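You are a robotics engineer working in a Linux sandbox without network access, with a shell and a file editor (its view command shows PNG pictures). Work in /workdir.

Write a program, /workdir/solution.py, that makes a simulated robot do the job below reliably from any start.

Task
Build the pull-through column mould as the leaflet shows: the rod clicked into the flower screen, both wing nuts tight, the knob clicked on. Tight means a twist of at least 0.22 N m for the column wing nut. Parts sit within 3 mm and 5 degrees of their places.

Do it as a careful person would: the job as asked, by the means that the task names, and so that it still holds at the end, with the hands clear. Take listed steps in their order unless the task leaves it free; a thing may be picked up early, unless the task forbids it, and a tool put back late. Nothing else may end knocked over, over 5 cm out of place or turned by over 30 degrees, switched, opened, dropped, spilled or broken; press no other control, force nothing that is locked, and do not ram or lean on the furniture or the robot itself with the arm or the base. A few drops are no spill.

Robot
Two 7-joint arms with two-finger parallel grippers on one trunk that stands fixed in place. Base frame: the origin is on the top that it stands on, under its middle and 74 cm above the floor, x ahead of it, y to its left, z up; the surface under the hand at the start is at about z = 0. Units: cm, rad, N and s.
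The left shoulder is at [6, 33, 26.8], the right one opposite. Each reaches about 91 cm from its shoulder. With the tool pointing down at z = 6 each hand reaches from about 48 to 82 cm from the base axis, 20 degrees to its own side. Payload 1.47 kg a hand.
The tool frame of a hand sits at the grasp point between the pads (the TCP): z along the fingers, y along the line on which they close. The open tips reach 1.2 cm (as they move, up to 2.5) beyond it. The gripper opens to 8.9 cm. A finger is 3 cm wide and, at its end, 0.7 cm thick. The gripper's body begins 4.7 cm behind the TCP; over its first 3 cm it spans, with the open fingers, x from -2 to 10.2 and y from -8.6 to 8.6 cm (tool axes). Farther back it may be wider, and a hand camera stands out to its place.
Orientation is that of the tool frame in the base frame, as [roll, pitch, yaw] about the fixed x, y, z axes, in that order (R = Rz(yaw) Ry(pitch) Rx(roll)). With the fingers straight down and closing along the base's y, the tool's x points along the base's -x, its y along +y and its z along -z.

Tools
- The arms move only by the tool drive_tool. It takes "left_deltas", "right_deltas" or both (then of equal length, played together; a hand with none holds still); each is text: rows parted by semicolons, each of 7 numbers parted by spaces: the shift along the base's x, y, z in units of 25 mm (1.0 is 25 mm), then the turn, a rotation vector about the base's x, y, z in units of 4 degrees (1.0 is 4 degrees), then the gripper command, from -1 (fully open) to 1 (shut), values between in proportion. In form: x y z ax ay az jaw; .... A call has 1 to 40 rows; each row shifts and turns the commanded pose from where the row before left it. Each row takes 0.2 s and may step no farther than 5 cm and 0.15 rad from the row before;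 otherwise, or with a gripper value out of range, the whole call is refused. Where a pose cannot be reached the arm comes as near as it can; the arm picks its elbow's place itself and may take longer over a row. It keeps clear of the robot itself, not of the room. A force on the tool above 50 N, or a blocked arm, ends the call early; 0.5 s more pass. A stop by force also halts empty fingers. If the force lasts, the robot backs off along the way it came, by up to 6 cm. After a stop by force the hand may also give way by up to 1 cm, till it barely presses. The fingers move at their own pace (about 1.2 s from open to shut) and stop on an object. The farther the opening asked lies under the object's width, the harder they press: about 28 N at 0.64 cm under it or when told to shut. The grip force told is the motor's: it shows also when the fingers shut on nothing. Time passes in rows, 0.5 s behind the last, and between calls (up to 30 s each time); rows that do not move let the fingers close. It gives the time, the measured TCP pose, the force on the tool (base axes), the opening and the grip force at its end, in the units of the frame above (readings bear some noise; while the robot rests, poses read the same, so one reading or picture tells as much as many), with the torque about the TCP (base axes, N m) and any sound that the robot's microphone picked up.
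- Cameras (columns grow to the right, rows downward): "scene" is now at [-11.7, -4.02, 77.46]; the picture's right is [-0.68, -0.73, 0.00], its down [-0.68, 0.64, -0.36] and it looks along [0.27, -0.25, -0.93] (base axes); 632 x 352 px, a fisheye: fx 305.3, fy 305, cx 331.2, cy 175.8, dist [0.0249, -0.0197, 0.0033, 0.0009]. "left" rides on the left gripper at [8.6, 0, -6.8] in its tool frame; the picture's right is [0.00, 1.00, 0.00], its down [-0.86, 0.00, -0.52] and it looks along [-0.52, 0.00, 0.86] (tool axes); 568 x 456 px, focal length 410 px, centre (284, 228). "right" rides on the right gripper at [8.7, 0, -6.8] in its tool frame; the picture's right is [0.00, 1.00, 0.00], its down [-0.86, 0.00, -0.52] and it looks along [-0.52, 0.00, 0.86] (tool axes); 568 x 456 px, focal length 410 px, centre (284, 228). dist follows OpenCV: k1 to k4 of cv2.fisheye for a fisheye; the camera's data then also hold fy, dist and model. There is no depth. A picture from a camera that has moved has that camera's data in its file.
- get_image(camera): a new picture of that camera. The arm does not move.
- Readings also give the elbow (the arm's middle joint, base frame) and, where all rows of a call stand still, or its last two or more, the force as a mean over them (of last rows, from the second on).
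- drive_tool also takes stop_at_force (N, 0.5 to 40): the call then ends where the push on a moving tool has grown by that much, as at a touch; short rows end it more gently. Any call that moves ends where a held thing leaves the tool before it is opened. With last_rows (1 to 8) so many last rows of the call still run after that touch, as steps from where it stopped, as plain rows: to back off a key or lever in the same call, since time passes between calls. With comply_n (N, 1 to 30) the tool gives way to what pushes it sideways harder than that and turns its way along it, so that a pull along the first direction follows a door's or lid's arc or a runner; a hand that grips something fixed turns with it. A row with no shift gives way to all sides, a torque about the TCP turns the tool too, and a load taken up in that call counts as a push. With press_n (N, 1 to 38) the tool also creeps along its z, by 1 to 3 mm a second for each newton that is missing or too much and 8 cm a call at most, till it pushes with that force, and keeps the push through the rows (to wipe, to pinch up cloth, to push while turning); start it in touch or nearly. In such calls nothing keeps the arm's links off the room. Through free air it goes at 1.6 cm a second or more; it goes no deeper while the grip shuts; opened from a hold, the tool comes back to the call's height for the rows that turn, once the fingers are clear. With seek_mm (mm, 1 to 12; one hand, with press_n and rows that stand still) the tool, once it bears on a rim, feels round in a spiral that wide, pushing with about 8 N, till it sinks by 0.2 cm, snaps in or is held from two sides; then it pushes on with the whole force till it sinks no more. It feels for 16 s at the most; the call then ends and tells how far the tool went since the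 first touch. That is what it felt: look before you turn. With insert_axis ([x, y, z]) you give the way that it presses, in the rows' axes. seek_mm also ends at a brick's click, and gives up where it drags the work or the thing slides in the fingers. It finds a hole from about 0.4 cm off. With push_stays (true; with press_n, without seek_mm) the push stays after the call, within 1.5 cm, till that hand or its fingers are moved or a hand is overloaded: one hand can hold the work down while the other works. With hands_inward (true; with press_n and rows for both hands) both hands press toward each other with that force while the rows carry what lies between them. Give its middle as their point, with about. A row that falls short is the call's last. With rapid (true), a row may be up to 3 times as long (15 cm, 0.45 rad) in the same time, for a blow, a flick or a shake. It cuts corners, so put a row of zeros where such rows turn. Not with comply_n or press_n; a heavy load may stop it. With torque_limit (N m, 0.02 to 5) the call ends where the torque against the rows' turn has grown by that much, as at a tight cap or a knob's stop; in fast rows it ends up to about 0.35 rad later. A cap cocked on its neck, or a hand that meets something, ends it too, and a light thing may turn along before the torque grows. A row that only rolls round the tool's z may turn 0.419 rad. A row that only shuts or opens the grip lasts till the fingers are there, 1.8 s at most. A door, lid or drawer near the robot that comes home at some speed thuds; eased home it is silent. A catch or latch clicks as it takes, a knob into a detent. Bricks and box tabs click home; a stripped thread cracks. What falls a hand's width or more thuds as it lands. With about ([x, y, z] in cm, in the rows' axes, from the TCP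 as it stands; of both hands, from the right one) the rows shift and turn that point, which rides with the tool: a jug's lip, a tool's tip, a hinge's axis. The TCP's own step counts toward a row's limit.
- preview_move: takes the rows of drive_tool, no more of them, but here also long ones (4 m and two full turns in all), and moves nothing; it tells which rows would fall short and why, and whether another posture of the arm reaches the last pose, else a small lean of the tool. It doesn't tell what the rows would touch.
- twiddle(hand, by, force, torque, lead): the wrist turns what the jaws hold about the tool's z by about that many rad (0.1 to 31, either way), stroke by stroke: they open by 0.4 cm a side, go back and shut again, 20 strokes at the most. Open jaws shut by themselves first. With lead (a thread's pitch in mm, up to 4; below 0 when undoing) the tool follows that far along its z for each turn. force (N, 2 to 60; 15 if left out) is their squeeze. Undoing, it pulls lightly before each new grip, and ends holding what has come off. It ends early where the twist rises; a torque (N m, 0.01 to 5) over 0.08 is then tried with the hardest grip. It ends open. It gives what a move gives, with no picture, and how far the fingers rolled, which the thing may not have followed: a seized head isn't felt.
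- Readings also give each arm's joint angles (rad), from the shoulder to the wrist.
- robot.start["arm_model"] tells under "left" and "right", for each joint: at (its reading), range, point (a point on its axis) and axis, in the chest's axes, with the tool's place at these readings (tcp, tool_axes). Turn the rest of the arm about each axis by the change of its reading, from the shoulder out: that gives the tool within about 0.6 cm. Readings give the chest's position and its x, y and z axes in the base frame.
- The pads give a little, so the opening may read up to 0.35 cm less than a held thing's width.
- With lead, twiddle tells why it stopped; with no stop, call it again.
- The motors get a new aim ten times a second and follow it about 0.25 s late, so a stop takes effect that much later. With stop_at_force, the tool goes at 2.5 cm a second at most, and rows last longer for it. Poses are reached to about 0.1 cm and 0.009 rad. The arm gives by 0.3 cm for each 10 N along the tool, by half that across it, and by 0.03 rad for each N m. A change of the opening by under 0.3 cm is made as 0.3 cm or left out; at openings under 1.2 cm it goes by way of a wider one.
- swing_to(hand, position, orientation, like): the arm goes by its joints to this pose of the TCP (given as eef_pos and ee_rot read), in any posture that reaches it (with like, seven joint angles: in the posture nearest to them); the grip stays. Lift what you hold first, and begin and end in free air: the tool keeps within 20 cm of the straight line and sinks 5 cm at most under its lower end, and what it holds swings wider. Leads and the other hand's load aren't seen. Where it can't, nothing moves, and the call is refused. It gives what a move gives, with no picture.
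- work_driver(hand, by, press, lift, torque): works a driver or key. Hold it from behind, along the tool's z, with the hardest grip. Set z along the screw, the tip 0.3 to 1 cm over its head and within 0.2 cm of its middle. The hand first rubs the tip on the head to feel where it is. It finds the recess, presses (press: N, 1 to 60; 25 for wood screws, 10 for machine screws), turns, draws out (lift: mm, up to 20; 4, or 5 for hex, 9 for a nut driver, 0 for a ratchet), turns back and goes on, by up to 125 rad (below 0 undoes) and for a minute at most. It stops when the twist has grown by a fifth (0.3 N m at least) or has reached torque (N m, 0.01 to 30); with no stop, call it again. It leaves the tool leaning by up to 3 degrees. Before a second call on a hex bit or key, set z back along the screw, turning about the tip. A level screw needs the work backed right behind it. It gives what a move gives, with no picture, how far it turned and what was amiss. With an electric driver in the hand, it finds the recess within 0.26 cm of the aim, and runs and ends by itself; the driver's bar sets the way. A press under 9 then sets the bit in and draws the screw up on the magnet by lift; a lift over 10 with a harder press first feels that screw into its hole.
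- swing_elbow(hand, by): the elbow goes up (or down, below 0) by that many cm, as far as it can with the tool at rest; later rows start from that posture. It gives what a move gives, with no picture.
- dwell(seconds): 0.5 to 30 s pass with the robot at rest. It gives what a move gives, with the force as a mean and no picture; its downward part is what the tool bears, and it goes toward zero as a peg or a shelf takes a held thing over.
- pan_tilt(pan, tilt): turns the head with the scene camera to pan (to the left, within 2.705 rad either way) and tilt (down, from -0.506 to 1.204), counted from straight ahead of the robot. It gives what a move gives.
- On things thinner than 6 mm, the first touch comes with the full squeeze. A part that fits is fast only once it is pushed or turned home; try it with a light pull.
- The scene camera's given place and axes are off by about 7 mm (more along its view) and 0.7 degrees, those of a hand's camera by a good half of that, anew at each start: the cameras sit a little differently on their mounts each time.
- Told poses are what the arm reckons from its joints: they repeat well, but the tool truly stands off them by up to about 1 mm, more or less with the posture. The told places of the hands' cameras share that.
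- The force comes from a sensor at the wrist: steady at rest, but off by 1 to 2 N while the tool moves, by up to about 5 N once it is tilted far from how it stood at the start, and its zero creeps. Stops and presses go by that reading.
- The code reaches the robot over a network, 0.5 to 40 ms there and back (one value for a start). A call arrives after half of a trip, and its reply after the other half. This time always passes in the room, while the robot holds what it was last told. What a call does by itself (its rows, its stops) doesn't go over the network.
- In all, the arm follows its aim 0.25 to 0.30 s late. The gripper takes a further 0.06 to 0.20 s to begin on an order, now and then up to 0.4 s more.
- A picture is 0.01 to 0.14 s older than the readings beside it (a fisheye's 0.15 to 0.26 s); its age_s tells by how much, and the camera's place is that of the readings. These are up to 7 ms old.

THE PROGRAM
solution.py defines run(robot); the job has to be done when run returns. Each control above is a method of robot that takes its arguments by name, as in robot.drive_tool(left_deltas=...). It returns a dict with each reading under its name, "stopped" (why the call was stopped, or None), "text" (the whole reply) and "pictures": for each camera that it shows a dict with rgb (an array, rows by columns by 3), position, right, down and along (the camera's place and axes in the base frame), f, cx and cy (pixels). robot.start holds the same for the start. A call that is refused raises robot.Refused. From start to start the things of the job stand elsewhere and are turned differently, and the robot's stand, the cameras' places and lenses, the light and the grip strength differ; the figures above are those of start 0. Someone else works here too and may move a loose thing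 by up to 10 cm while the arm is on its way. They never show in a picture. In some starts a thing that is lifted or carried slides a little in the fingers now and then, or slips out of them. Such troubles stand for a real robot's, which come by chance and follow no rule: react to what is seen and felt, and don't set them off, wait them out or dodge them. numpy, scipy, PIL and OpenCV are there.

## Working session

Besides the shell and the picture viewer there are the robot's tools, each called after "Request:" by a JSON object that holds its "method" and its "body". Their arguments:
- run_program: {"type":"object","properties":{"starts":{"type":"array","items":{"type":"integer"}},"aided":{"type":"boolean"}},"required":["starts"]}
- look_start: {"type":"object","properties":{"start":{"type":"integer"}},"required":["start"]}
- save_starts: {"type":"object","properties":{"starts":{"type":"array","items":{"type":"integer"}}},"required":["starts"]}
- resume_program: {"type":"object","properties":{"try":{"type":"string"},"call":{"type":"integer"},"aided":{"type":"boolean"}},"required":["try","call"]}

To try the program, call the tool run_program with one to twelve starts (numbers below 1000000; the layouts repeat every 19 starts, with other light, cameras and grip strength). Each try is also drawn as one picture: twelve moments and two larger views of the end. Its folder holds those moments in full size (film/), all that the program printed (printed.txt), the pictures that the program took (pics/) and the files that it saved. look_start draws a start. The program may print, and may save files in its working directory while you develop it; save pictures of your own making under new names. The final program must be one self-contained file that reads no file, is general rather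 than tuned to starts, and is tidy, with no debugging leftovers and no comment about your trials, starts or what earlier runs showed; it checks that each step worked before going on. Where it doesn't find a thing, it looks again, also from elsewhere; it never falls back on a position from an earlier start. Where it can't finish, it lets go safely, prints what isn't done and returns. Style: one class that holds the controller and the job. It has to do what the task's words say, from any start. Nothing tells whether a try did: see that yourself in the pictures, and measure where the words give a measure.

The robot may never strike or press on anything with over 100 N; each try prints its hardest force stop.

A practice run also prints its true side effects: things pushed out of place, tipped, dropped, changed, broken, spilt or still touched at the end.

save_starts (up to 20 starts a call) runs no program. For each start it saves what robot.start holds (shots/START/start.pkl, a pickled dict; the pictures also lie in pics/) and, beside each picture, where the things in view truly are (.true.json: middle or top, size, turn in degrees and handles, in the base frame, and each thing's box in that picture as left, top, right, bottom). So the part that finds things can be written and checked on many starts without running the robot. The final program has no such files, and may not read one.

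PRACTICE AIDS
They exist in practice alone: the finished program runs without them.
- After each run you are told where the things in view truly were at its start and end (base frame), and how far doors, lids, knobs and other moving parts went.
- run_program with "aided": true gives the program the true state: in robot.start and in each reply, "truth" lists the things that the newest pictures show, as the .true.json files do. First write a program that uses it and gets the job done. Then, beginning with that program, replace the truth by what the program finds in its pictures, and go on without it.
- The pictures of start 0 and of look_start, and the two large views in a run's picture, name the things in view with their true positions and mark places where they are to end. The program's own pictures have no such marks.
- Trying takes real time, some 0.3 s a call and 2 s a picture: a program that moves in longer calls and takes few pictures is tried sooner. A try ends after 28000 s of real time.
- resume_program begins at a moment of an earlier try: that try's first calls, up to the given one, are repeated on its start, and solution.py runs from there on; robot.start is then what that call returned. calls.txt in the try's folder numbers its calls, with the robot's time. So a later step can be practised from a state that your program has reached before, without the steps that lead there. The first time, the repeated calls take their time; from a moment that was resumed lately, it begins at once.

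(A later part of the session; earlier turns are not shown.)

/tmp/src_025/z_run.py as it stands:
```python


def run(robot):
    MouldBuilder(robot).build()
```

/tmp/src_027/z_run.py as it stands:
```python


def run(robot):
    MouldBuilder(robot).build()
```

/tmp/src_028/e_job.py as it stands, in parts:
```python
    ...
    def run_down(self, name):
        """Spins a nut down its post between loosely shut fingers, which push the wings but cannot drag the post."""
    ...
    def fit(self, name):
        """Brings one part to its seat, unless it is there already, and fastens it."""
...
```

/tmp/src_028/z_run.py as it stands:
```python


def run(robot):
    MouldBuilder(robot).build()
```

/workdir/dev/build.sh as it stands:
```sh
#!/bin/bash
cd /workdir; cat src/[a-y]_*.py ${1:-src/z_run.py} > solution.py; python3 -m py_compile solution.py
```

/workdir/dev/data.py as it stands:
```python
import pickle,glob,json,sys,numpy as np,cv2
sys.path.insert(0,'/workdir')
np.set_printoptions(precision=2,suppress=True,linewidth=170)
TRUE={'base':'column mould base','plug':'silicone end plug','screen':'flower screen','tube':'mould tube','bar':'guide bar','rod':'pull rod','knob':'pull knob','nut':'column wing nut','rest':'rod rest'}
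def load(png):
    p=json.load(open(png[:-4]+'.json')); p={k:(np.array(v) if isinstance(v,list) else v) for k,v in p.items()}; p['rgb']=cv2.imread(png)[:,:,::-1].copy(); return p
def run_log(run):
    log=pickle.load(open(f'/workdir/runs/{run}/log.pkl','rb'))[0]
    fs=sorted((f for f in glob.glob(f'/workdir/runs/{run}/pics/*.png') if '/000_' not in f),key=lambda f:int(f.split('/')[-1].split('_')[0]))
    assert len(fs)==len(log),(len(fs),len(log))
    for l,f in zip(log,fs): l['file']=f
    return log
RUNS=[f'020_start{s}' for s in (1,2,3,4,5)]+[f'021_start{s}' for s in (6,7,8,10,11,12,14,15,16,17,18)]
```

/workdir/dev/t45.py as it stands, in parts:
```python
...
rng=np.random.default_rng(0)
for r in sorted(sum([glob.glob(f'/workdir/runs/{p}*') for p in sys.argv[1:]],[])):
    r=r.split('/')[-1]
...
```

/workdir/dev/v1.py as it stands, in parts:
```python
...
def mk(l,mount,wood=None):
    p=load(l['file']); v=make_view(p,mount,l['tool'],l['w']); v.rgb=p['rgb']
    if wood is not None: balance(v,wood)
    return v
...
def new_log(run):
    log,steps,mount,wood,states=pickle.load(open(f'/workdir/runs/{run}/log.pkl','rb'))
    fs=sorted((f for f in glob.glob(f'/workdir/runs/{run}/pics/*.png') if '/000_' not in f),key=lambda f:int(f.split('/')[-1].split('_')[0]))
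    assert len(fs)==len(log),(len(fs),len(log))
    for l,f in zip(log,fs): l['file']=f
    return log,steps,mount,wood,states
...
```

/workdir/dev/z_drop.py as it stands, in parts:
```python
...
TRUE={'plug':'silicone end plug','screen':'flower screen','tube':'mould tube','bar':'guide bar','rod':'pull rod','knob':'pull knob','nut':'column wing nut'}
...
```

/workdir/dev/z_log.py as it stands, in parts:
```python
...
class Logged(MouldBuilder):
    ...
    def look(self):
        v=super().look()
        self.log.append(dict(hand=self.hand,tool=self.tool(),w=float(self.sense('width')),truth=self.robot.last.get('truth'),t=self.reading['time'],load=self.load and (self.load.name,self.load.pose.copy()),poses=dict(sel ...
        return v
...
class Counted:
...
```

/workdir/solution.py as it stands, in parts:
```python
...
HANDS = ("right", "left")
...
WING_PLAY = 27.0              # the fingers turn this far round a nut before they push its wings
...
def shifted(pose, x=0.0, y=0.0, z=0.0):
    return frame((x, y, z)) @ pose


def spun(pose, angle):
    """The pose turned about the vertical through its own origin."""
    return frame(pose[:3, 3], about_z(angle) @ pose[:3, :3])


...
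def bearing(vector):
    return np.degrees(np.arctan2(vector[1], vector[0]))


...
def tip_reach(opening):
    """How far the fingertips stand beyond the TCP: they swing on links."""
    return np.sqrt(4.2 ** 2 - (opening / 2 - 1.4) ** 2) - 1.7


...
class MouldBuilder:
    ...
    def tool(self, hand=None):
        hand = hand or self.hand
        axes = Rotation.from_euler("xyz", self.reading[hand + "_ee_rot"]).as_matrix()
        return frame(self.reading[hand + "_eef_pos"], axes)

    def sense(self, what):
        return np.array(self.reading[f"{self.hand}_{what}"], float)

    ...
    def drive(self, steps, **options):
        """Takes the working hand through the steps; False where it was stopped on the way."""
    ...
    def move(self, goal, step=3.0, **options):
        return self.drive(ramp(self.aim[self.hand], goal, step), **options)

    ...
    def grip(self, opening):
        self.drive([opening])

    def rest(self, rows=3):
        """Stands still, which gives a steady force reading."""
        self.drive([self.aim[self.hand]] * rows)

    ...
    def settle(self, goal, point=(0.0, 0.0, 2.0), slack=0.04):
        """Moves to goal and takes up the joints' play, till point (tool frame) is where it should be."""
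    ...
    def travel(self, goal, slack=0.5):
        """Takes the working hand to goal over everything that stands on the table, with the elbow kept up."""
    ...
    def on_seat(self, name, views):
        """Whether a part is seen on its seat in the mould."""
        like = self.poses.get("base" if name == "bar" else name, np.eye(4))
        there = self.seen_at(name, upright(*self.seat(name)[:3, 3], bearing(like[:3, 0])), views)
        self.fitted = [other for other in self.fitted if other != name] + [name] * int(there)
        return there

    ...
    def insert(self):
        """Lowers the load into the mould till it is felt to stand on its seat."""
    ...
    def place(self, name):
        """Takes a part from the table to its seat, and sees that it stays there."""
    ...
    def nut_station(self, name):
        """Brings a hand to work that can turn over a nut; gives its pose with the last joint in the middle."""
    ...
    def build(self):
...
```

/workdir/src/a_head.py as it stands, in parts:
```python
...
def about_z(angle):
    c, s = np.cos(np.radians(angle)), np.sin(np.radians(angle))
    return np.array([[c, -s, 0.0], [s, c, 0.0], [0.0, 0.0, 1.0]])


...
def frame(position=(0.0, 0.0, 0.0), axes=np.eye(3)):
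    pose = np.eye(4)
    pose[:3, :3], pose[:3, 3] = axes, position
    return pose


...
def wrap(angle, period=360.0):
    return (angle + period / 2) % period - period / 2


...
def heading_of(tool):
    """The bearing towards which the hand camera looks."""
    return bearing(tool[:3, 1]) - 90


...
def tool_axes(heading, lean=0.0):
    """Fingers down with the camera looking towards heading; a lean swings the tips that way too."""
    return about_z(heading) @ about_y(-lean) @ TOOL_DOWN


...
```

View /workdir/dev/m.png

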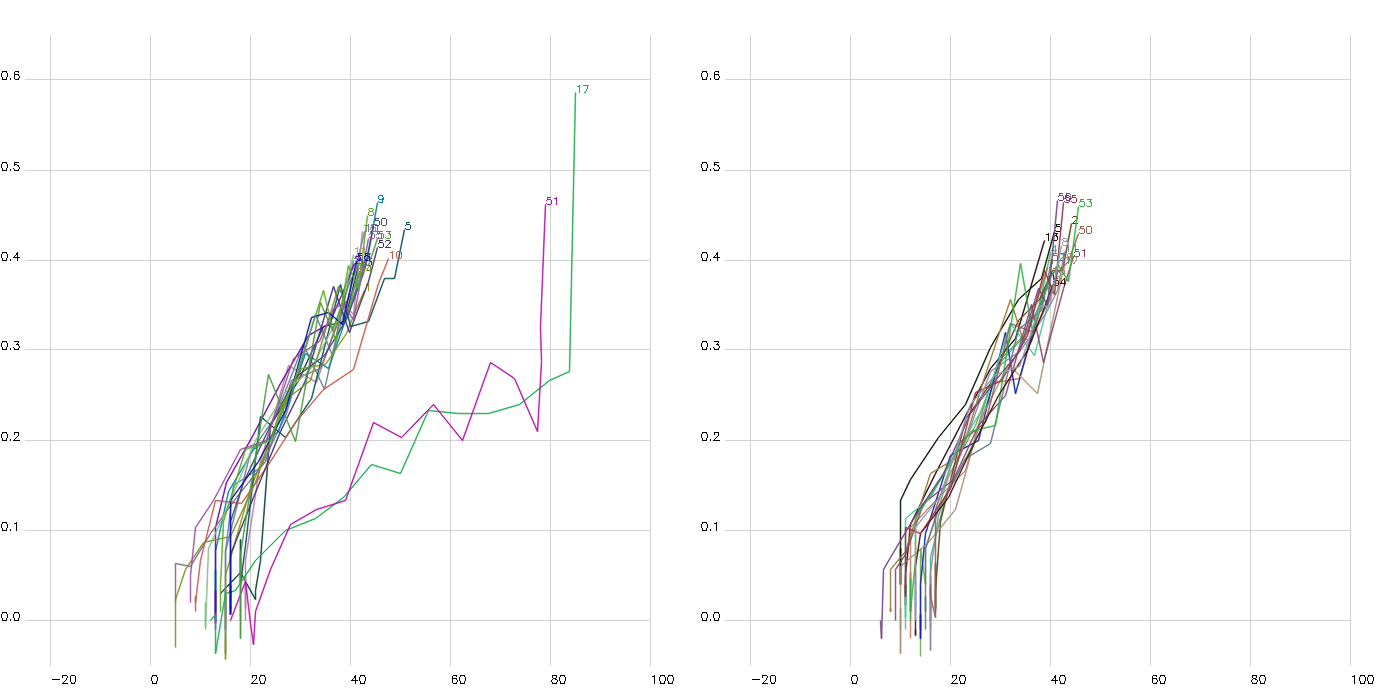

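```bash
cd /workdir/dev; cat > t46.py <<'E'
from v1 import *
np.set_printoptions(precision=2,suppress=True,linewidth=200)
for r in ['028_start17','028_start51','028_start53','028_start54']:
    log,steps,mount,wood,states=new_log(r)
    print(r,[(s[0],s[1]) for s in states if 'nut' in s[1] or s[1]=='bar'])
    b=[i for i,s in enumerate(steps) for t in s.get('trace',[]) if t[0]=='strokes'][0]
    g=[i for i,s in enumerate(steps[:b]) for t in s.get('trace',[]) if t[0]=='gap'][-1]
    xy=steps[b]['tool'][:2,3]
    for s in steps[g:g+3:2]+[s for s in steps[g+8:b+1] if s['w']<2.4][1:6:2]+steps[b-4:b+1:2]:
        n=[o for o in s['truth'] if o['name']==TRUE['nut'] and np.linalg.norm(o['centre'][:2]-xy)<2][0]; B=[o for o in s['truth'] if o['name']==TRUE['bar']][0]; C=[o for o in s['truth'] if o['name']==TRUE['base']][0]
        print('  ',s['call'],s['t'],s['F'],s['T'][2],n['centre'],n['yaw'],n['tilt'],'bar',B['centre'],B['yaw'],B['tilt'],B['foot_top_z'],'base',C['centre'],C['yaw'])
E
python3 t46.py
```

```text
028_start17 [(194, 'bar'), (231, 'first nut'), (410, 'second nut')]
   283 343.0 [-0.5, 0.0, 0.4] 0.02 [42.7, -27.7, 16.6] -64.0 0 bar [43.8, -33.5, 14.4] 101.0 0 [13.8, 15.0] base [43.8, -33.5, 8.5] -79.0
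   285 345.1 [-0.8, 0.2, -0.3] 0.03 [42.7, -27.7, 16.6] -64.0 0 bar [43.8, -33.5, 14.4] 101.0 0 [13.8, 15.0] base [43.8, -33.5, 8.5] -79.0
   305 372.8 [-0.4, 0.3, 0.1] -0.01 [42.7, -27.7, 16.6] -64.0 0 bar [43.8, -33.5, 14.4] 101.0 0 [13.8, 15.0] base [43.8, -33.5, 8.5] -79.0
   307 380.0 [0.0, 0.6, 0.4] 0.01 [42.7, -27.7, 16.6] 129.0 0 bar [43.8, -33.5, 14.4] 101.0 0 [13.8, 15.0] base [43.8, -33.5, 8.5] -79.0
   309 388.1 [-0.3, 0.1, 0.0] 0.01 [42.7, -27.7, 16.5] -51.0 0 bar [43.8, -33.5, 14.4] 101.0 0 [13.8, 15.0] base [43.8, -33.5, 8.5] -79.0
   327 456.3 [-0.2, 0.5, 0.2] 0.02 [42.7, -27.7, 16.1] 128.0 0 bar [43.7, -33.5, 14.4] 101.0 0 [13.8, 15.0] base [43.8, -33.5, 8.5] -79.0
   329 463.5 [0.2, 2.0, -0.5] 0.02 [42.7, -27.7, 16.0] -52.0 0 bar [43.7, -33.5, 14.4] 101.0 0 [13.8, 15.0] base [43.8, -33.6, 8.5] -79.0
   331 468.9 [-0.5, 0.3, 0.0] -0.02 [42.7, -27.7, 16.0] -76.0 0 bar [43.7, -33.5, 14.4] 101.0 0 [13.8, 15.0] base [43.8, -33.6, 8.5] -79.0
028_start51 [(240, 'bar'), (275, 'first nut'), (436, 'second nut')]
   310 354.5 [0.0, 0.2, 0.7] -0.01 [40.3, -7.8, 16.6] -140.0 0 bar [34.4, -7.3, 14.4] 175.0 0 [13.8, 15.0] base [34.3, -7.4, 8.5] -5.0
   312 356.5 [0.1, 0.5, -0.1] -0.01 [40.3, -7.8, 16.6] -140.0 0 bar [34.4, -7.3, 14.4] 175.0 0 [13.8, 15.0] base [34.3, -7.4, 8.5] -5.0
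   327 369.5 [0.1, 2.0, -0.1] 0.03 [40.3, -7.8, 16.6] 157.0 0 bar [34.4, -7.3, 14.4] 175.0 0 [13.8, 15.0] base [34.3, -7.4, 8.5] -5.0
   329 376.8 [-0.1, 1.1, 0.4] 0.01 [40.3, -7.8, 16.5] -24.0 0 bar [34.4, -7.3, 14.4] 175.0 0 [13.8, 15.0] base [34.3, -7.4, 8.5] -5.0
   331 384.2 [0.2, 1.6, -0.5] 0.02 [40.3, -7.8, 16.5] 157.0 0 bar [34.4, -7.3, 14.4] 175.0 0 [13.8, 15.0] base [34.3, -7.4, 8.5] -5.0
   347 442.9 [0.4, 1.4, -0.8] 0.02 [40.3, -7.8, 16.1] 156.0 0 bar [34.4, -7.3, 14.4] 175.0 0 [13.8, 15.0] base [34.3, -7.4, 8.5] -5.0
   349 450.2 [0.0, 2.1, -0.2] 0.03 [40.3, -7.8, 16.0] -23.0 0 bar [34.4, -7.3, 14.4] 175.0 0 [13.8, 15.0] base [34.3, -7.4, 8.5] -5.0
   351 456.9 [0.0, 0.0, 0.4] 0.0 [40.3, -7.8, 16.0] -156.0 0 bar [34.4, -7.3, 14.4] 175.0 0 [13.8, 15.0] base [34.3, -7.4, 8.5] -5.0
028_start53 [(194, 'bar'), (225, 'first nut'), (363, 'second nut')]
   260 301.3 [0.6, 0.3, 0.3] 0.0 [37.1, -12.8, 16.6] -141.0 0 bar [38.0, -18.8, 14.4] -82.0 0 [13.8, 15.0] base [38.0, -18.7, 8.5] -82.0
   262 303.4 [0.3, 0.0, -0.2] 0.0 [37.1, -12.8, 16.6] -141.0 0 bar [38.0, -18.8, 14.4] -82.0 0 [13.8, 15.0] base [38.0, -18.7, 8.5] -82.0
   274 315.5 [0.5, 1.9, 0.0] 0.04 [37.1, -12.8, 16.6] 152.0 0 bar [38.0, -18.8, 14.4] -82.0 0 [13.8, 15.0] base [38.0, -18.7, 8.5] -82.0
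   276 322.9 [0.1, 2.0, -0.4] 0.05 [37.1, -12.8, 16.5] -27.0 0 bar [38.0, -18.8, 14.4] -82.0 0 [13.8, 15.0] base [38.0, -18.7, 8.5] -82.0
   278 330.6 [0.3, 1.2, -0.4] 0.02 [37.1, -12.8, 16.5] 154.0 0 bar [38.0, -18.8, 14.4] -82.0 0 [13.8, 15.0] base [38.0, -18.7, 8.5] -82.0
   294 391.2 [1.5, 1.2, -0.1] 0.04 [37.1, -12.8, 16.1] 154.0 0 bar [38.0, -18.8, 14.4] -82.0 0 [13.8, 15.0] base [38.0, -18.7, 8.5] -82.0
   296 398.8 [1.6, 1.3, -0.2] 0.06 [37.1, -12.8, 16.0] -27.0 0 bar [38.0, -18.8, 14.4] -82.0 0 [13.8, 15.0] base [38.0, -18.7, 8.5] -82.0
   298 405.6 [0.5, 0.1, 0.0] 0.01 [37.1, -12.8, 16.0] -159.0 0 bar [38.0, -18.8, 14.4] -82.0 0 [13.8, 15.0] base [38.0, -18.7, 8.5] -82.0
028_start54 [(198, 'bar'), (234, 'first nut'), (363, 'second nut'), (408, 'second nut')]
   268 310.2 [3.1, 0.8, 0.6] 0.01 [42.1, -9.1, 16.6] -149.0 0 bar [36.1, -9.3, 14.4] 2.0 0 [13.8, 15.0] base [36.1, -9.3, 8.5] 2.0
   270 312.4 [0.0, 0.4, -0.1] -0.01 [42.1, -9.1, 16.6] -149.0 0 bar [36.1, -9.3, 14.4] 2.0 0 [13.8, 15.0] base [36.1, -9.3, 8.5] 2.0
   285 325.8 [-0.6, -0.7, -0.5] 0.01 [42.1, -9.1, 16.6] 152.0 0 bar [36.1, -9.3, 14.4] 2.0 0 [13.8, 15.0] base [36.1, -9.3, 8.5] 2.0
   287 333.2 [-0.5, -1.3, 0.1] 0.02 [42.1, -9.1, 16.6] -29.0 0 bar [36.1, -9.3, 14.4] 2.0 0 [13.8, 15.0] base [36.1, -9.3, 8.5] 2.0
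   289 340.8 [-1.0, -1.6, -0.6] 0.02 [42.1, -9.1, 16.5] 153.0 0 bar [36.1, -9.3, 14.4] 2.0 0 [13.8, 15.0] base [36.1, -9.3, 8.5] 2.0
   305 405.3 [-0.2, -1.7, 0.2] 0.02 [42.1, -9.1, 16.1] 151.0 0 bar [36.1, -9.3, 14.4] 2.0 0 [13.8, 15.0] base [36.1, -9.3, 8.5] 2.0
   307 413.3 [-0.6, -1.5, -0.5] 0.02 [42.1, -9.1, 16.0] -29.0 0 bar [36.1, -9.3, 14.4] 2.0 0 [13.8, 15.0] base [36.1, -9.3, 8.5] 2.0
   309 421.3 [-0.1, 0.2, 0.3] -0.01 [42.1, -9.1, 16.0] -154.0 0 bar [36.1, -9.3, 14.4] 2.0 0 [13.8, 15.0] base [36.1, -9.3, 8.5] 2.0
```

```bash
cd /workdir/dev; cat > t47.py <<'E'
from v1 import *
np.set_printoptions(precision=2,suppress=True,linewidth=200)
for r in sorted(sum([glob.glob(f'/workdir/runs/{p}*') for p in sys.argv[1:]],[])):
    r=r.split('/')[-1]
    try: log,steps,mount,wood,states=new_log(r)
    except Exception: continue
    e=[(i,t) for i,s in enumerate(steps) for t in s.get('trace',[]) if t[0]=='tight']
    if not e: continue
    b=[i for i,s in enumerate(steps) for t in s.get('trace',[]) if t[0]=='strokes'][0]
    xy=steps[b]['tool'][:2,3]; D=[]
    for s in steps[b-8:b+1]:
        g=lambda k:[o for o in s['truth'] if o['name']==TRUE[k]][0]
        B,C,T=g('bar'),g('base'),g('tube')
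        R=about_z(-C['yaw'])
        D.append([*(R@np.subtract(B['centre'],C['centre']))[:2],(R[:2,:2]@(xy-C['centre'][:2]))[0]])
    pic=[l for l in log if l['step']>b][0]; v=mk(pic,mount[pic['hand']],wood[pic['hand']])
    print(r,[round(t[1]) for _,t in e],wrap(B['yaw']-C['yaw']),np.mean(D,0),T['foot_top_z'],T['tilt'],[round(o['centre'][2],1) for o in s['truth'] if o['name']==TRUE['nut']])
E
python3 t47.py 022 025 027 028
```

```text
022_start10 [52] -180.0 [-0.02 -0.1  -6.06] [1.8, 13.8] 0 [16.0, 1.0]
022_start13 [56, 54] -180.0 [0.1  0.01 5.91] [1.8, 13.8] 0 [16.0, 1.0]
022_start16 [52, 55] 0.0 [0.  0.  6.1] [1.8, 13.8] 0 [16.0, 1.0]
022_start4 [52, 53] 0.0 [-0.02  0.1   5.99] [1.8, 13.8] 0 [16.0, 1.0]
022_start9 [58, 54] 0.0 [-0.02  0.1  -6.15] [1.8, 13.8] 0 [1.0, 16.0]
027_start1 [49, 52] 1.0 [ 0.    0.   -6.04] [1.8, 13.8] 0 [1.0, 16.0]
027_start2 [52, 53] 0.0 [-0.06 -0.08  5.99] [1.8, 13.8] 0 [1.0, 16.0]
027_start5 [55, 56] 179.0 [0.   0.   5.92] [1.8, 13.8] 180 [1.0, 16.0]
027_start7 [57, 56] 0.0 [-0.06 -0.08  5.95] [1.8, 13.8] 0 [1.0, 16.0]
028_start10 [62, 52] -180.0 [ 0.    0.   -6.01] [1.8, 13.8] 0 [16.0, 1.0]
028_start11 [57, 52] -179.0 [-0.09 -0.11 -6.01] [1.8, 13.8] 0 [1.0, 16.0]
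028_start17 [99, 60] -180.0 [-0.05 -0.09 -6.08] [1.8, 13.8] 0 [16.0, 1.0]
028_start50 [53, 56] 0.0 [ 0.08 -0.06 -5.98] [1.8, 13.8] 0 [16.0, 1.0]
028_start51 [98, 57] -180.0 [0.09 0.11 5.92] [1.8, 13.8] 0 [16.0, 1.0]
028_start52 [51, 49, 12] 0.0 [-0.09  0.05 -5.98] [1.8, 13.8] 0 [16.0, 1.0]
028_start53 [53, 60] 0.0 [ 0.1  -0.01 -5.96] [1.8, 13.8] 0 [16.0]
028_start54 [58, 47] 0.0 [0.   0.   6.12] [1.8, 13.8] 0 [16.0, 1.0]
028_start55 [58, 56] -180.0 [ 0.08 -0.12 -5.97] [1.8, 13.8] 0 [1.0, 16.0]
028_start56 [51, 55] 0.0 [0.   0.   5.91] [1.8, 13.8] 0 [16.0, 1.0]
028_start8 [52, 56] -1.0 [-0.03  0.1  -6.21] [1.8, 13.8] 0 [16.0, 1.0]
```

```bash
cd /workdir/dev; cat > mkres.py <<'E'
# mkres.py RUN STEPNAME bodyfile : builds solution.py that resumes with the state saved before that step
import sys,pickle,base64,zlib,os
sys.path.insert(0,'/workdir')
states=pickle.load(open(f'/workdir/runs/{sys.argv[1]}/log.pkl','rb'))[4]
call,name,blob=[s for s in states if s[1]==sys.argv[2]][0]
log=open('/workdir/dev/z_log.py').read().split('def run(')[0]
open('/tmp/z_res.py','w').write(log+open(sys.argv[3]).read()+f'''
import base64,zlib
def run(robot):
    m=Logged.__new__(Logged); vars(m).update(pickle.loads(zlib.decompress(base64.b64decode({base64.b64encode(zlib.compress(blob))!r}))))
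    m.robot=Counted(robot); m.reading=robot.start; m.states=[]; m.aim={{h:m.tool(h) for h in HANDS}}
    robot.start.setdefault('arm_model',{pickle.load(open("/workdir/shots/0/start.pkl","rb"))["arm_model"]!r})
    try: body(m)
    except Exception: print(traceback.format_exc()[-600:])
    pickle.dump((m.log,m.steps,m.mount,m.wood,m.states),open('log.pkl','wb'))
''')
os.system('/workdir/dev/build.sh /tmp/z_res.py'); print('call',call)
E
cat > /tmp/b1.py <<'E'
def nut(m):
    o=min((o for o in m.reading['truth'] if 'nut' in o['name']),key=lambda o:np.linalg.norm(o['centre'][:2]-m.tool()[:2,3])); return o['centre'][2],o['yaw']
def body(m):
    name='first nut'
    m.place(name); print('placed',nut(m))
    m.grip(4.8); middle=m.nut_station(name)
    wings = wrap(bearing(m.poses[name][:3, 0]) - bearing(middle[:3, 0]), 180)
    sweep=lambda a,b,step:[spun(middle, turn) for turn in np.linspace(a, b, int(abs(b - a) / step) + 2)[1:]]
    m.travel(shifted(spun(middle, wings), z=3.0)); m.on_seat(name,[m.look()])
    middle[:2, 3] = m.poses[name][:2, 3]
    m.move(spun(middle, wings), 0.5, stop_at_force=6); m.settle(spun(middle, wings)); m.grip(2.2)
    for stroke in range(44):
        free = m.drive(sweep(wings, -90, 15), torque_limit=0.11)
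        if stroke%4==0 or not free: print(stroke,nut(m),m.sense('ft_torque')[2])
        if not free: break
        middle[2,3]=min(middle[2,3],nut(m)[0]-1+0.8+tip_reach(2.2))
        m.drive([4.8] + sweep(-90, 90, 22) + [2.2]); wings=90
    m.grip(4.8)
    at = wrap(bearing(m.tool()[:3, 0]) - bearing(middle[:3, 0]))
    wings = wrap(at + WING_PLAY - 30, 180) + 30
    m.drive([spun(middle, turn) for turn in np.linspace(at, wings, 12)])
    m.settle(shifted(spun(middle, wings), z=-0.3)); m.grip(0.0)
    for i in range(22):
        m.move(spun(m.aim[m.hand],-5)); T=[]
        for _ in range(5): m.rest(2); T.append(m.sense('ft_torque')[2])
        print(nut(m),np.mean(T).round(3),np.std(T).round(3),[o['yaw'] for o in m.reading['truth'] if 'base' in o['name']])
        if np.mean(T)>0.3: break
E
python3 mkres.py 028_start53 bar /tmp/b1.py
```

```text
call 194
```

Request:
{"method": "resume_program", "body": {"try": "028_start53", "call": 194, "aided": true}}

```text
start 53: the program ran to its end; ended at 230 s after 2 calls; force stops 0; side effects: none; picture: runs/029_start53/film.png
truly, at the start (base frame, cm): column mould base middle [38.0, -18.7, 8.5], turned -82.0 degrees; silicone end plug middle [23.6, 4.6, 1.0], turned 120.0 degrees; flower screen middle [44.2, 5.2, 1.1], turned -6.0 degrees; mould tube middle [35.0, 2.4, 6.0], turned -127.0 degrees; guide bar middle [23.1, -14.9, 0.6], turned -87.0 degrees; pull rod middle [44.5, -4.2, 9.0], turned -72.0 degrees; pull knob middle [43.1, -48.2, 1.4], turned 60.0 degrees; column wing nut middle [27.3, -40.3, 1.0], turned -161.0 degrees; column wing nut middle [48.0, -32.3, 1.0], turned 96.0 degrees; rod rest middle [44.5, -4.2, 1.8], turned -72.0 degrees; column mould leaflet middle [63.6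, -23.0, 13.3], turned -86.0 degrees; letter k block middle [23.3, 16.5, 1.2], turned 90.0 degrees; letter e block middle [29.8, 22.0, 1.2], turned -90.0 degrees; letter o block middle [23.3, 22.0, 1.2], turned -90.0 degrees; soap stamp leaflet middle [56.7, 33.5, 13.3], turned -90.0 degrees
truly, at the end (base frame, cm): column mould base middle [38.0, -18.7, 8.5], turned -82.0 degrees; silicone end plug middle [38.0, -18.7, 2.4], turned 19.0 degrees; flower screen middle [37.9, -18.8, 4.2], turned -32.0 degrees; mould tube middle [38.0, -18.7, 7.8], turned -74.0 degrees; guide bar middle [23.1, -14.9, 0.6], turned -87.0 degrees; pull rod middle [37.9, -18.8, 12.3], turned -80.0 degrees; pull knob middle [43.1, -48.2, 1.4], turned 60.0 degrees; column wing nut middle [27.3, -40.3, 1.0], turned -161.0 degrees; column wing nut middle [48.0, -32.3, 1.0], turned 96.0 degrees; rod rest middle [44.5, -4.2, 1.8], turned -72.0 degrees; column mould leaflet middle [63.6, -23.0, 13.3], turned -86.0 degrees; letter k block middle [23.3, 16.5, 1.2], turned 90.0 degrees; holder arm middle [35.3, 73.3, 0.7], turned -180.0 degrees; blender stand base middle [36.8, 94.8, 1.5], turned -90.0 degrees
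 try: body(m)
         ~~~~^^^
  File "solution.py", line 1618, in body
    m.place(name); print('placed',nut(m))
    ~~~~~~~^^^^^^
  File "solution.py", line 1436, in place
    self.take(name)
    ~~~~~~~~~^^^^^^
  File "solution.py", line 1305, in take
    grip = self.choose_grip(name, failed)
  File "solution.py", line 1286, in choose_grip
    self.trace("grip", name, grip.style, grip.rough)
    ~~~~~~~~~~^^^^^^^^^^^^^^^^^^^^^^^^^^^^^^^^^^^^^^
  File "solution.py", line 1600, in trace
    self.steps[-1].setdefault('trace',[]).append(a)
    ~~~~~~~~~~^^^^
IndexError: list index out of range
```

```bash
cd /workdir/dev; sed -i 's/    try: body(m)/    try: m.rest(1); body(m)/' mkres.py; python3 mkres.py 028_start53 bar /tmp/b1.py
```

```text
call 194
```

Request:
{"method": "resume_program", "body": {"try": "028_start53", "call": 194, "aided": true}}

```text
start 53: the program ran to its end; ended at 415 s after 117 calls; force stops 0; side effects: cm nut1 is still touched; picture: runs/030_start53/film.png
truly, at the start (base frame, cm): column mould base middle [38.0, -18.7, 8.5], turned -82.0 degrees; silicone end plug middle [23.6, 4.6, 1.0], turned 120.0 degrees; flower screen middle [44.2, 5.2, 1.1], turned -6.0 degrees; mould tube middle [35.0, 2.4, 6.0], turned -127.0 degrees; guide bar middle [23.1, -14.9, 0.6], turned -87.0 degrees; pull rod middle [44.5, -4.2, 9.0], turned -72.0 degrees; pull knob middle [43.1, -48.2, 1.4], turned 60.0 degrees; column wing nut middle [27.3, -40.3, 1.0], turned -161.0 degrees; column wing nut middle [48.0, -32.3, 1.0], turned 96.0 degrees; rod rest middle [44.5, -4.2, 1.8], turned -72.0 degrees; column mould leaflet middle [63.6, -23.0, 13.3], turned -86.0 degrees; letter k block middle [23.3, 16.5, 1.2], turned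 90.0 degrees; letter e block middle [29.8, 22.0, 1.2], turned -90.0 degrees; letter o block middle [23.3, 22.0, 1.2], turned -90.0 degrees; soap stamp leaflet middle [56.7, 33.5, 13.3], turned -90.0 degrees
truly, at the end (base frame, cm): column mould base middle [37.9, -18.7, 8.5], turned -83.0 degrees; silicone end plug middle [37.9, -18.7, 2.4], turned 19.0 degrees; flower screen middle [37.9, -18.8, 4.2], turned -33.0 degrees; mould tube middle [37.9, -18.7, 7.8], turned -75.0 degrees; guide bar middle [23.1, -14.9, 0.6], turned -87.0 degrees; pull rod middle [37.9, -18.8, 12.3], turned -80.0 degrees; pull knob middle [43.1, -48.2, 1.4], turned 60.0 degrees; column wing nut middle [27.3, -40.3, 1.0], turned -161.0 degrees; column wing nut middle [37.2, -12.8, 16.0], turned -143.0 degrees; rod rest middle [44.5, -4.2, 1.8], turned -72.0 degrees; column mould leaflet middle [63.6, -23.0, 13.3], turned -86.0 degrees; letter i block middle [29.8, 16.5, 1.2], turned -90.0 degrees; letter k block middle [23.3, 16.5, 1.2], turned 90.0 degrees; letter e block middle [29.8, 22.0, 1.2], turned -90.0 degrees; letter o block middle [23.3, 22.0, 1.2], turned -90.0 degrees; holder arm middle [35.3, 73.3, 0.7], turned -180.0 degrees
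placed (16.6, -142.0)
0 (16.6, 153.0) 0.04
4 (16.4, 152.0) 0.03
8 (16.2, 153.0) 0.05
12 (16.0, -136.0) 0.01
(16.0, -137.0) 0.1 0.013 [-82.0]
(16.0, -137.0) 0.062 0.013 [-82.0]
(16.0, -136.0) -0.044 0.027 [-82.0]
(16.0, -137.0) 0.094 0.005 [-82.0]
(16.0, -137.0) 0.144 0.026 [-82.0]
(16.0, -141.0) 0.228 0.019 [-82.0]
(16.0, -143.0) 0.74 0.019 [-83.0]
```

```bash
cd /workdir/dev; cat > /tmp/b2.py <<'E'
def nut(m):
    o=min((o for o in m.reading['truth'] if 'nut' in o['name']),key=lambda o:np.linalg.norm(o['centre'][:2]-m.tool()[:2,3])); return o
def base(m): return [o['yaw'] for o in m.reading['truth'] if 'mould base' in o['name']][0]
def turn(m,steps,press,y0,floor):
    for st in steps:
        felt,aim=m.sense('force'),m.aim[m.hand]
        sink=np.clip(0.025*(felt[2]-press),-0.25 if m.tool()[2,3]>floor else 0,0.1)
        m.move(shifted(spun(aim,-st),*np.clip(0.01*felt[:2],-.06,.06),sink)); T=[];F=[]
        for _ in range(5): m.rest(2); T.append(m.sense('ft_torque')[2]); F.append(m.sense('force'))
        print(round(wrap(y0-nut(m)['yaw']+base(m))),np.mean(T).round(2),np.std(T).round(2),np.mean(F,0).round(0),base(m),m.tool()[2,3].round(2),m.sense('width'),m.sounds)
def body(m):
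    m.sounds=''; m.grip(4.8); m.look(); o=nut(m); y0=-141+82
    T=m.tool(); pose=frame((*o['centre'][:2],18.2),tool_axes(heading_of(T)+wrap(o['yaw']-bearing(T[:3,0]),180)))
    pose[:2,3]=T[:2,3]
    m.settle(pose); m.grip(0.0)
    turn(m,[8]*3,2,y0,17.6); turn(m,[8]*2+[5]*2,12,y0,17.6)
    print('loosen'); turn(m,[-8]*11,12,y0,17.6)
    m.grip(4.8); m.settle(spun(pose,wrap(nut(m)['yaw']-bearing(pose[:3,0]),180))); m.grip(0.0)
    print('again'); turn(m,[8]*4,2,y0,17.6); turn(m,[8]*3+[5]*12,18,y0,17.6)
E
python3 mkres.py 028_start53 "first nut" /tmp/b2.py
```

```text
call 225
```

Request:
{"method": "resume_program", "body": {"try": "028_start53", "call": 298, "aided": true}}

```text
start 53: the program ran to its end; ended at 628 s after 232 calls; force stops 1, the hardest at 50 N; side effects: none; picture: runs/031_start53/film.png
truly, at the start (base frame, cm): column mould base middle [38.0, -18.7, 8.5], turned -82.0 degrees; silicone end plug middle [23.6, 4.6, 1.0], turned 120.0 degrees; flower screen middle [44.2, 5.2, 1.1], turned -6.0 degrees; mould tube middle [35.0, 2.4, 6.0], turned -127.0 degrees; guide bar middle [23.1, -14.9, 0.6], turned -87.0 degrees; pull rod middle [44.5, -4.2, 9.0], turned -72.0 degrees; pull knob middle [43.1, -48.2, 1.4], turned 60.0 degrees; column wing nut middle [27.3, -40.3, 1.0], turned -161.0 degrees; column wing nut middle [48.0, -32.3, 1.0], turned 96.0 degrees; rod rest middle [44.5, -4.2, 1.8], turned -72.0 degrees; column mould leaflet middle [63.6, -23.0, 13.3], turned -86.0 degrees; letter k block middle [23.3, 16.5, 1.2], turned 90.0 degrees; letter e block middle [29.8, 22.0, 1.2], turned -90.0 degrees; letter o block middle [23.3, 22.0, 1.2], turned -90.0 degrees; soap stamp leaflet middle [56.7, 33.5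, 13.3], turned -90.0 degrees
truly, at the end (base frame, cm): column mould base middle [36.1, -25.6, 8.5], turned -41.0 degrees; guide bar middle [22.4, -15.2, 0.6], turned -87.0 degrees; column wing nut middle [27.3, -40.3, 1.0], turned -161.0 degrees; rod rest middle [44.5, -4.2, 1.8], turned -72.0 degrees; letter k block middle [23.3, 16.5, 1.2], turned 90.0 degrees; letter i block middle [29.8, 16.5, 1.2], turned -90.0 degrees; letter o block middle [23.3, 22.0, 1.2], turned -90.0 degrees; letter e block middle [29.8, 22.0, 1.2], turned -90.0 degrees; column mould leaflet middle [63.6, -23.0, 13.3], turned -86.0 degrees; holder arm middle [35.3, 73.3, 0.7], turned -180.0 degrees; blender stand base middle [36.8, 94.8, 1.5], turned -90.0 degrees
61 0.02 0.0 [0. 0. 0.] -41.0 18.11 0.0 
61 0.0 0.0 [0. 0. 0.] -41.0 18.08 0.0 
61 0.01 0.0 [0. 0. 0.] -41.0 17.95 0.0 
61 0.0 0.0 [ 0.  0. -0.] -41.0 17.76 0.0 
61 0.01 0.0 [ 0.  0. -0.] -41.0 17.53 0.0 
61 0.01 0.0 [0. 0. 0.] -41.0 17.51 0.0 
61 0.01 0.0 [ 0.  0. -0.] -41.0 17.5 0.0 
loosen
61 0.0 0.0 [ 0.  0. -0.] -41.0 17.52 0.0 
61 0.02 0.0 [1. 0. 0.] -41.0 17.52 0.0 
61 0.0 0.0 [0. 0. 0.] -41.0 17.52 0.0 
61 0.01 0.0 [0. 0. 0.] -41.0 17.53 0.0 
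61 0.02 0.0 [ 0.  0. -0.] -41.0 17.54 0.0 
61 0.02 0.0 [ 0.  0. -0.] -41.0 17.47 0.0 
61 0.0 0.0 [0. 0. 0.] -41.0 17.5 0.0 
61 0.02 0.0 [0. 0. 0.] -41.0 17.5 0.0 
61 0.0 0.0 [ 0.  0. -0.] -41.0 17.51 0.0 
61 0.01 0.0 [ 0.  0. -0.] -41.0 17.51 0.0 
61 0.02 0.0 [0. 0. 0.] -41.0 17.52 0.0 
again
61 0.02 0.0 [ 0.  0. -0.] -41.0 18.12 0.0 
61 0.02 0.0 [0. 0. 0.] -41.0 18.08 0.0 
61 0.01 0.0 [0. 0. 0.] -41.0 17.94 0.0 
61 0.02 0.0 [ 0.  0. -0.] -41.0 17.95 0.0 
61 0.01 0.0 [ 0.  0. -0.] -41.0 17.73 0.0 
61 0.01 0.0 [ 0.  0. -0.] -41.0 17.44 0.0 
61 0.01 0.0 [ 0.  0. -0.] -41.0 17.42 0.0 
61 0.01 0.0 [0. 0. 0.] -41.0 17.4 0.0 
61 0.02 0.0 [0. 0. 0.] -41.0 17.39 0.0 
61 0.01 0.0 [0. 0. 0.] -41.0 17.39 0.0 
61 0.01 0.01 [ 0.  0. -0.] -41.0 17.45 0.0 
61 0.01 0.0 [ 0.  0. -0.] -41.0 17.44 0.0 
61 0.01 0.0 [0. 0. 0.] -41.0 17.42 0.0 
61 0.01 0.0 [ 0.  0. -0.] -41.0 17.4 0.0 
61 0.02 0.0 [ 0.  0. -0.] -41.0 17.5 0.0 
61 0.01 0.0 [ 0. -0. -0.] -41.0 17.49 0.0 
61 0.02 0.0 [ 0.  0. -0.] -41.0 17.48 0.0 
61 0.02 0.0 [ 0.  0. -0.] -41.0 17.47 0.0 
61 0.01 0.0 [ 0.  0. -0.] -41.0 17.45 0.0
```

```bash
cd /workdir/dev; python3 - <<'E'
import pickle,sys
sys.path.insert(0,'/workdir')
print(pickle.load(open('/workdir/runs/031_start53/log.pkl','rb'))[1][0]['hand'],[s['hand'] for s in pickle.load(open('/workdir/runs/028_start53/log.pkl','rb'))[1] if s['call']==298])
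E
sed -i "s/    m.sounds=''; m.grip(4.8)/    m.hand=min(HANDS,key=lambda h:m.tool(h)[2,3]); m.sounds=''; m.grip(4.8)/" /tmp/b2.py; python3 mkres.py 028_start53 "first nut" /tmp/b2.py
```

```text
right ['right']
call 225
```

Request:
{"method": "resume_program", "body": {"try": "028_start53", "call": 298, "aided": true}}

```text
start 53: the program ran to its end; ended at 628 s after 232 calls; force stops 0; side effects: none; picture: runs/032_start53/film.png
truly, at the start (base frame, cm): column mould base middle [38.0, -18.7, 8.5], turned -82.0 degrees; silicone end plug middle [23.6, 4.6, 1.0], turned 120.0 degrees; flower screen middle [44.2, 5.2, 1.1], turned -6.0 degrees; mould tube middle [35.0, 2.4, 6.0], turned -127.0 degrees; guide bar middle [23.1, -14.9, 0.6], turned -87.0 degrees; pull rod middle [44.5, -4.2, 9.0], turned -72.0 degrees; pull knob middle [43.1, -48.2, 1.4], turned 60.0 degrees; column wing nut middle [27.3, -40.3, 1.0], turned -161.0 degrees; column wing nut middle [48.0, -32.3, 1.0], turned 96.0 degrees; rod rest middle [44.5, -4.2, 1.8], turned -72.0 degrees; column mould leaflet middle [63.6, -23.0, 13.3], turned -86.0 degrees; letter k block middle [23.3, 16.5, 1.2], turned 90.0 degrees; letter e block middle [29.8, 22.0, 1.2], turned -90.0 degrees; letter o block middle [23.3, 22.0, 1.2], turned -90.0 degrees; soap stamp leaflet middle [56.7, 33.5, 13.3], turned -90.0 degrees
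truly, at the end (base frame, cm): column mould base middle [36.1, -25.6, 8.5], turned -41.0 degrees; guide bar middle [22.4, -15.2, 0.6], turned -87.0 degrees; column wing nut middle [27.3, -40.3, 1.0], turned -161.0 degrees; rod rest middle [44.5, -4.2, 1.8], turned -72.0 degrees; letter k block middle [23.3, 16.5, 1.2], turned 90.0 degrees; letter i block middle [29.8, 16.5, 1.2], turned -90.0 degrees; letter o block middle [23.3, 22.0, 1.2], turned -90.0 degrees; letter e block middle [29.8, 22.0, 1.2], turned -90.0 degrees; column mould leaflet middle [63.6, -23.0, 13.3], turned -86.0 degrees; holder arm middle [35.3, 73.3, 0.7], turned -180.0 degrees; blender stand base middle [36.8, 94.8, 1.5], turned -90.0 degrees
61 0.02 0.0 [0. 0. 0.] -41.0 18.11 0.0 
61 0.0 0.0 [0. 0. 0.] -41.0 18.08 0.0 
61 0.01 0.0 [0. 0. 0.] -41.0 17.95 0.0 
61 0.0 0.0 [ 0.  0. -0.] -41.0 17.76 0.0 
61 0.01 0.0 [ 0.  0. -0.] -41.0 17.53 0.0 
61 0.01 0.0 [0. 0. 0.] -41.0 17.51 0.0 
61 0.01 0.0 [ 0.  0. -0.] -41.0 17.5 0.0 
loosen
61 0.0 0.0 [ 0.  0. -0.] -41.0 17.52 0.0 
61 0.02 0.0 [1. 0. 0.] -41.0 17.52 0.0 
61 0.0 0.0 [0. 0. 0.] -41.0 17.52 0.0 
61 0.01 0.0 [0. 0. 0.] -41.0 17.53 0.0 
61 0.02 0.0 [ 0.  0. -0.] -41.0 17.54 0.0 
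61 0.02 0.0 [ 0.  0. -0.] -41.0 17.47 0.0 
61 0.0 0.0 [0. 0. 0.] -41.0 17.5 0.0 
61 0.02 0.0 [0. 0. 0.] -41.0 17.5 0.0 
61 0.0 0.0 [ 0.  0. -0.] -41.0 17.51 0.0 
61 0.01 0.0 [ 0.  0. -0.] -41.0 17.51 0.0 
61 0.02 0.0 [0. 0. 0.] -41.0 17.52 0.0 
again
61 0.02 0.0 [ 0.  0. -0.] -41.0 18.12 0.0 
61 0.02 0.0 [0. 0. 0.] -41.0 18.08 0.0 
61 0.01 0.0 [0. 0. 0.] -41.0 17.94 0.0 
61 0.02 0.0 [ 0.  0. -0.] -41.0 17.95 0.0 
61 0.01 0.0 [ 0.  0. -0.] -41.0 17.73 0.0 
61 0.01 0.0 [ 0.  0. -0.] -41.0 17.44 0.0 
61 0.01 0.0 [ 0.  0. -0.] -41.0 17.42 0.0 
61 0.01 0.0 [0. 0. 0.] -41.0 17.4 0.0 
61 0.02 0.0 [0. 0. 0.] -41.0 17.39 0.0 
61 0.01 0.0 [0. 0. 0.] -41.0 17.39 0.0 
61 0.01 0.01 [ 0.  0. -0.] -41.0 17.45 0.0 
61 0.01 0.0 [ 0.  0. -0.] -41.0 17.44 0.0 
61 0.01 0.0 [0. 0. 0.] -41.0 17.42 0.0 
61 0.01 0.0 [ 0.  0. -0.] -41.0 17.4 0.0 
61 0.02 0.0 [ 0.  0. -0.] -41.0 17.5 0.0 
61 0.01 0.0 [ 0. -0. -0.] -41.0 17.49 0.0 
61 0.02 0.0 [ 0.  0. -0.] -41.0 17.48 0.0 
61 0.02 0.0 [ 0.  0. -0.] -41.0 17.47 0.0 
61 0.01 0.0 [ 0.  0. -0.] -41.0 17.45 0.0
```

```bash
cd /workdir/dev; python3 - <<'E'
s=open('/tmp/b2.py').read()
s=s[:s.index('def body')]+'''def body(m):
    m.fit('bar'); m.place('first nut'); y0=nut(m)['yaw']-base(m); middle=m.run_down('first nut')
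    m.sounds=''; m.grip(4.8)
    pose=shifted(middle,z=-0.1)
    def regrip():
        m.grip(4.8); m.settle(spun(pose,wrap(nut(m)['yaw']-bearing(pose[:3,0])-30,180)+30)); m.grip(0.0)
    regrip()
    turn(m,[12]*2,2,y0,17.6); turn(m,[8]*2+[5]*2,12,y0,17.6)
    print('loosen'); turn(m,[-25,-25]+[-8]*5,8,y0,17.6)
    regrip()
    print('again'); turn(m,[16]*2,2,y0,17.6); turn(m,[8]*3+[6]*10,18,y0,17.6)
'''
open('/tmp/b2.py','w').write(s)
E
python3 mkres.py 028_start53 bar /tmp/b2.py
```

```text
call 194
```

Request:
{"method": "resume_program", "body": {"try": "028_start53", "call": 194, "aided": true}}

```text
start 53: the program ran to its end; ended at 586 s after 286 calls; force stops 0; side effects: cm nut1 is still touched; picture: runs/033_start53/film.png
truly, at the start (base frame, cm): column mould base middle [38.0, -18.7, 8.5], turned -82.0 degrees; silicone end plug middle [23.6, 4.6, 1.0], turned 120.0 degrees; flower screen middle [44.2, 5.2, 1.1], turned -6.0 degrees; mould tube middle [35.0, 2.4, 6.0], turned -127.0 degrees; guide bar middle [23.1, -14.9, 0.6], turned -87.0 degrees; pull rod middle [44.5, -4.2, 9.0], turned -72.0 degrees; pull knob middle [43.1, -48.2, 1.4], turned 60.0 degrees; column wing nut middle [27.3, -40.3, 1.0], turned -161.0 degrees; column wing nut middle [48.0, -32.3, 1.0], turned 96.0 degrees; rod rest middle [44.5, -4.2, 1.8], turned -72.0 degrees; column mould leaflet middle [63.6, -23.0, 13.3], turned -86.0 degrees; letter k block middle [23.3, 16.5, 1.2], turned 90.0 degrees; letter e block middle [29.8, 22.0, 1.2], turned -90.0 degrees; letter o block middle [23.3, 22.0, 1.2], turned -90.0 degrees; soap stamp leaflet middle [56.7, 33.5, 13.3], turned -90.0 degrees
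truly, at the end (base frame, cm): column mould base middle [37.8, -18.7, 8.5], turned -85.0 degrees; silicone end plug middle [37.8, -18.7, 2.4], turned 17.0 degrees; flower screen middle [37.7, -18.7, 4.2], turned -35.0 degrees; mould tube middle [37.8, -18.7, 7.8], turned -77.0 degrees; guide bar middle [37.8, -18.7, 14.4], turned -85.0 degrees; pull rod middle [37.7, -18.7, 12.3], turned -82.0 degrees; pull knob middle [43.1, -48.2, 1.4], turned 60.0 degrees; column wing nut middle [27.3, -40.3, 1.0], turned -161.0 degrees; column wing nut middle [37.3, -12.7, 16.0], turned 132.0 degrees; rod rest middle [44.5, -4.2, 1.8], turned -72.0 degrees; column mould leaflet middle [63.6, -23.0, 13.3], turned -86.0 degrees; letter i block middle [29.8, 16.5, 1.2], turned -90.0 degrees; letter k block middle [23.3, 16.5, 1.2], turned 90.0 degrees; letter e block middle [29.8, 22.0, 1.2], turned -90.0 degrees; letter o block middle [23.3, 22.0, 1.2], turned -90.0 degrees; holder arm middle [35.3, 73.3, 0.7], turned -180.0 degrees
18 0.01 0.0 [0. 0. 3.] -82.0 18.19 1.55 
22 0.11 0.03 [ 1.  0. -0.] -82.0 18.18 1.55 
29 0.17 0.02 [-2. -3.  6.] -82.0 18.18 1.55 
37 0.24 0.06 [-3. -2.  8.] -82.0 18.18 1.55 
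42 0.33 0.07 [-2. -0.  9.] -82.0 18.17 1.55 
46 0.35 0.04 [-3. -1. 11.] -82.0 18.17 1.55 
loosen
46 0.03 0.03 [-2.  1.  7.] -82.0 18.01 1.58 
40 -0.24 0.06 [-1.  1.  5.] -82.0 17.95 1.55 
31 -0.16 0.06 [1. 1. 6.] -82.0 17.95 1.55 
23 -0.09 0.04 [-1. -2.  8.] -82.0 17.94 1.55 
15 -0.04 0.01 [1. 1. 6.] -82.0 17.94 1.55 
7 -0.04 0.01 [-3.  0.  9.] -82.0 17.94 1.55 
-1 -0.01 0.0 [ 1. -1.  7.] -82.0 17.94 1.55 
again
4 -0.0 0.0 [1. 0. 3.] -82.0 18.18 1.55 
12 0.06 0.03 [-0.  0.  0.] -82.0 18.18 1.55 
19 0.13 0.03 [-3. -1.  6.] -82.0 18.17 1.55 
27 0.14 0.04 [-5. -1. 10.] -82.0 18.17 1.55 
34 0.25 0.05 [-5. -1. 13.] -82.0 18.17 1.55 
40 0.32 0.04 [-6. -2. 15.] -82.0 18.16 1.55 
46 0.39 0.06 [-4. -2. 16.] -82.0 18.15 1.58 
51 0.49 0.07 [-1. -2. 15.] -82.0 18.13 1.58 
57 0.53 0.11 [-3. -2. 17.] -82.0 18.11 1.58 
62 0.63 0.1 [-2. -2. 15.] -82.0 18.09 1.66 
67 0.7 0.1 [-1. -0. 16.] -83.0 18.04 1.66 
71 0.73 0.12 [-1.  1. 16.] -84.0 18.02 1.66 
77 0.84 0.09 [-1. -0. 17.] -84.0 17.96 1.69 
81 0.97 0.02 [ 2.  1. 14.] -84.0 17.9 1.8 
83 1.01 0.02 [ 3.  1. 14.] -85.0 17.74 1.91
```

```bash
cd /workdir/dev; python3 - <<'E'
s=open('/tmp/b2.py').read()
s=s[:s.index('def turn')]+'''def turn(m,step,limit,y0,n):
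    out=[]
    for _ in range(n):
        felt,aim=m.sense('force'),m.aim[m.hand]
        sink=np.clip(0.025*(felt[2]-10),-0.25 if m.tool()[2,3]>17.6 else 0,0.1)
        m.move(shifted(spun(aim,-step),*np.clip(0.01*felt[:2],-.06,.06),sink)); T=[]
        for _ in range(2): m.rest(2); T.append(m.sense('ft_torque')[2])
        a=round(wrap(y0-nut(m)['yaw']+base(m))); out.append(f"{a}:{np.mean(T)*100:.0f}")
        if abs(np.mean(T))>limit or (step<0 and a<-16): break
    print(step,*out,m.sounds)
def body(m):
    m.place('first nut'); y0=nut(m)['yaw']-base(m); middle=m.run_down('first nut')
    m.sounds=''; m.grip(4.8)
    pose=shifted(middle,z=-0.1)
    def regrip():
        m.grip(4.8); m.settle(spun(pose,wrap(nut(m)['yaw']-bearing(pose[:3,0])-30,180)+30)); m.grip(0.0)
    regrip(); turn(m,-3,0.7,y0,24)
    for limit in (0.14,0.3,0.55):
        regrip(); turn(m,2.5,limit,y0,30); regrip(); turn(m,-2.5,0.8,y0,26)
'''
open('/tmp/b3.py','w').write(s)
E
python3 mkres.py 028_start53 bar /tmp/b3.py
```

```text
call 194
```

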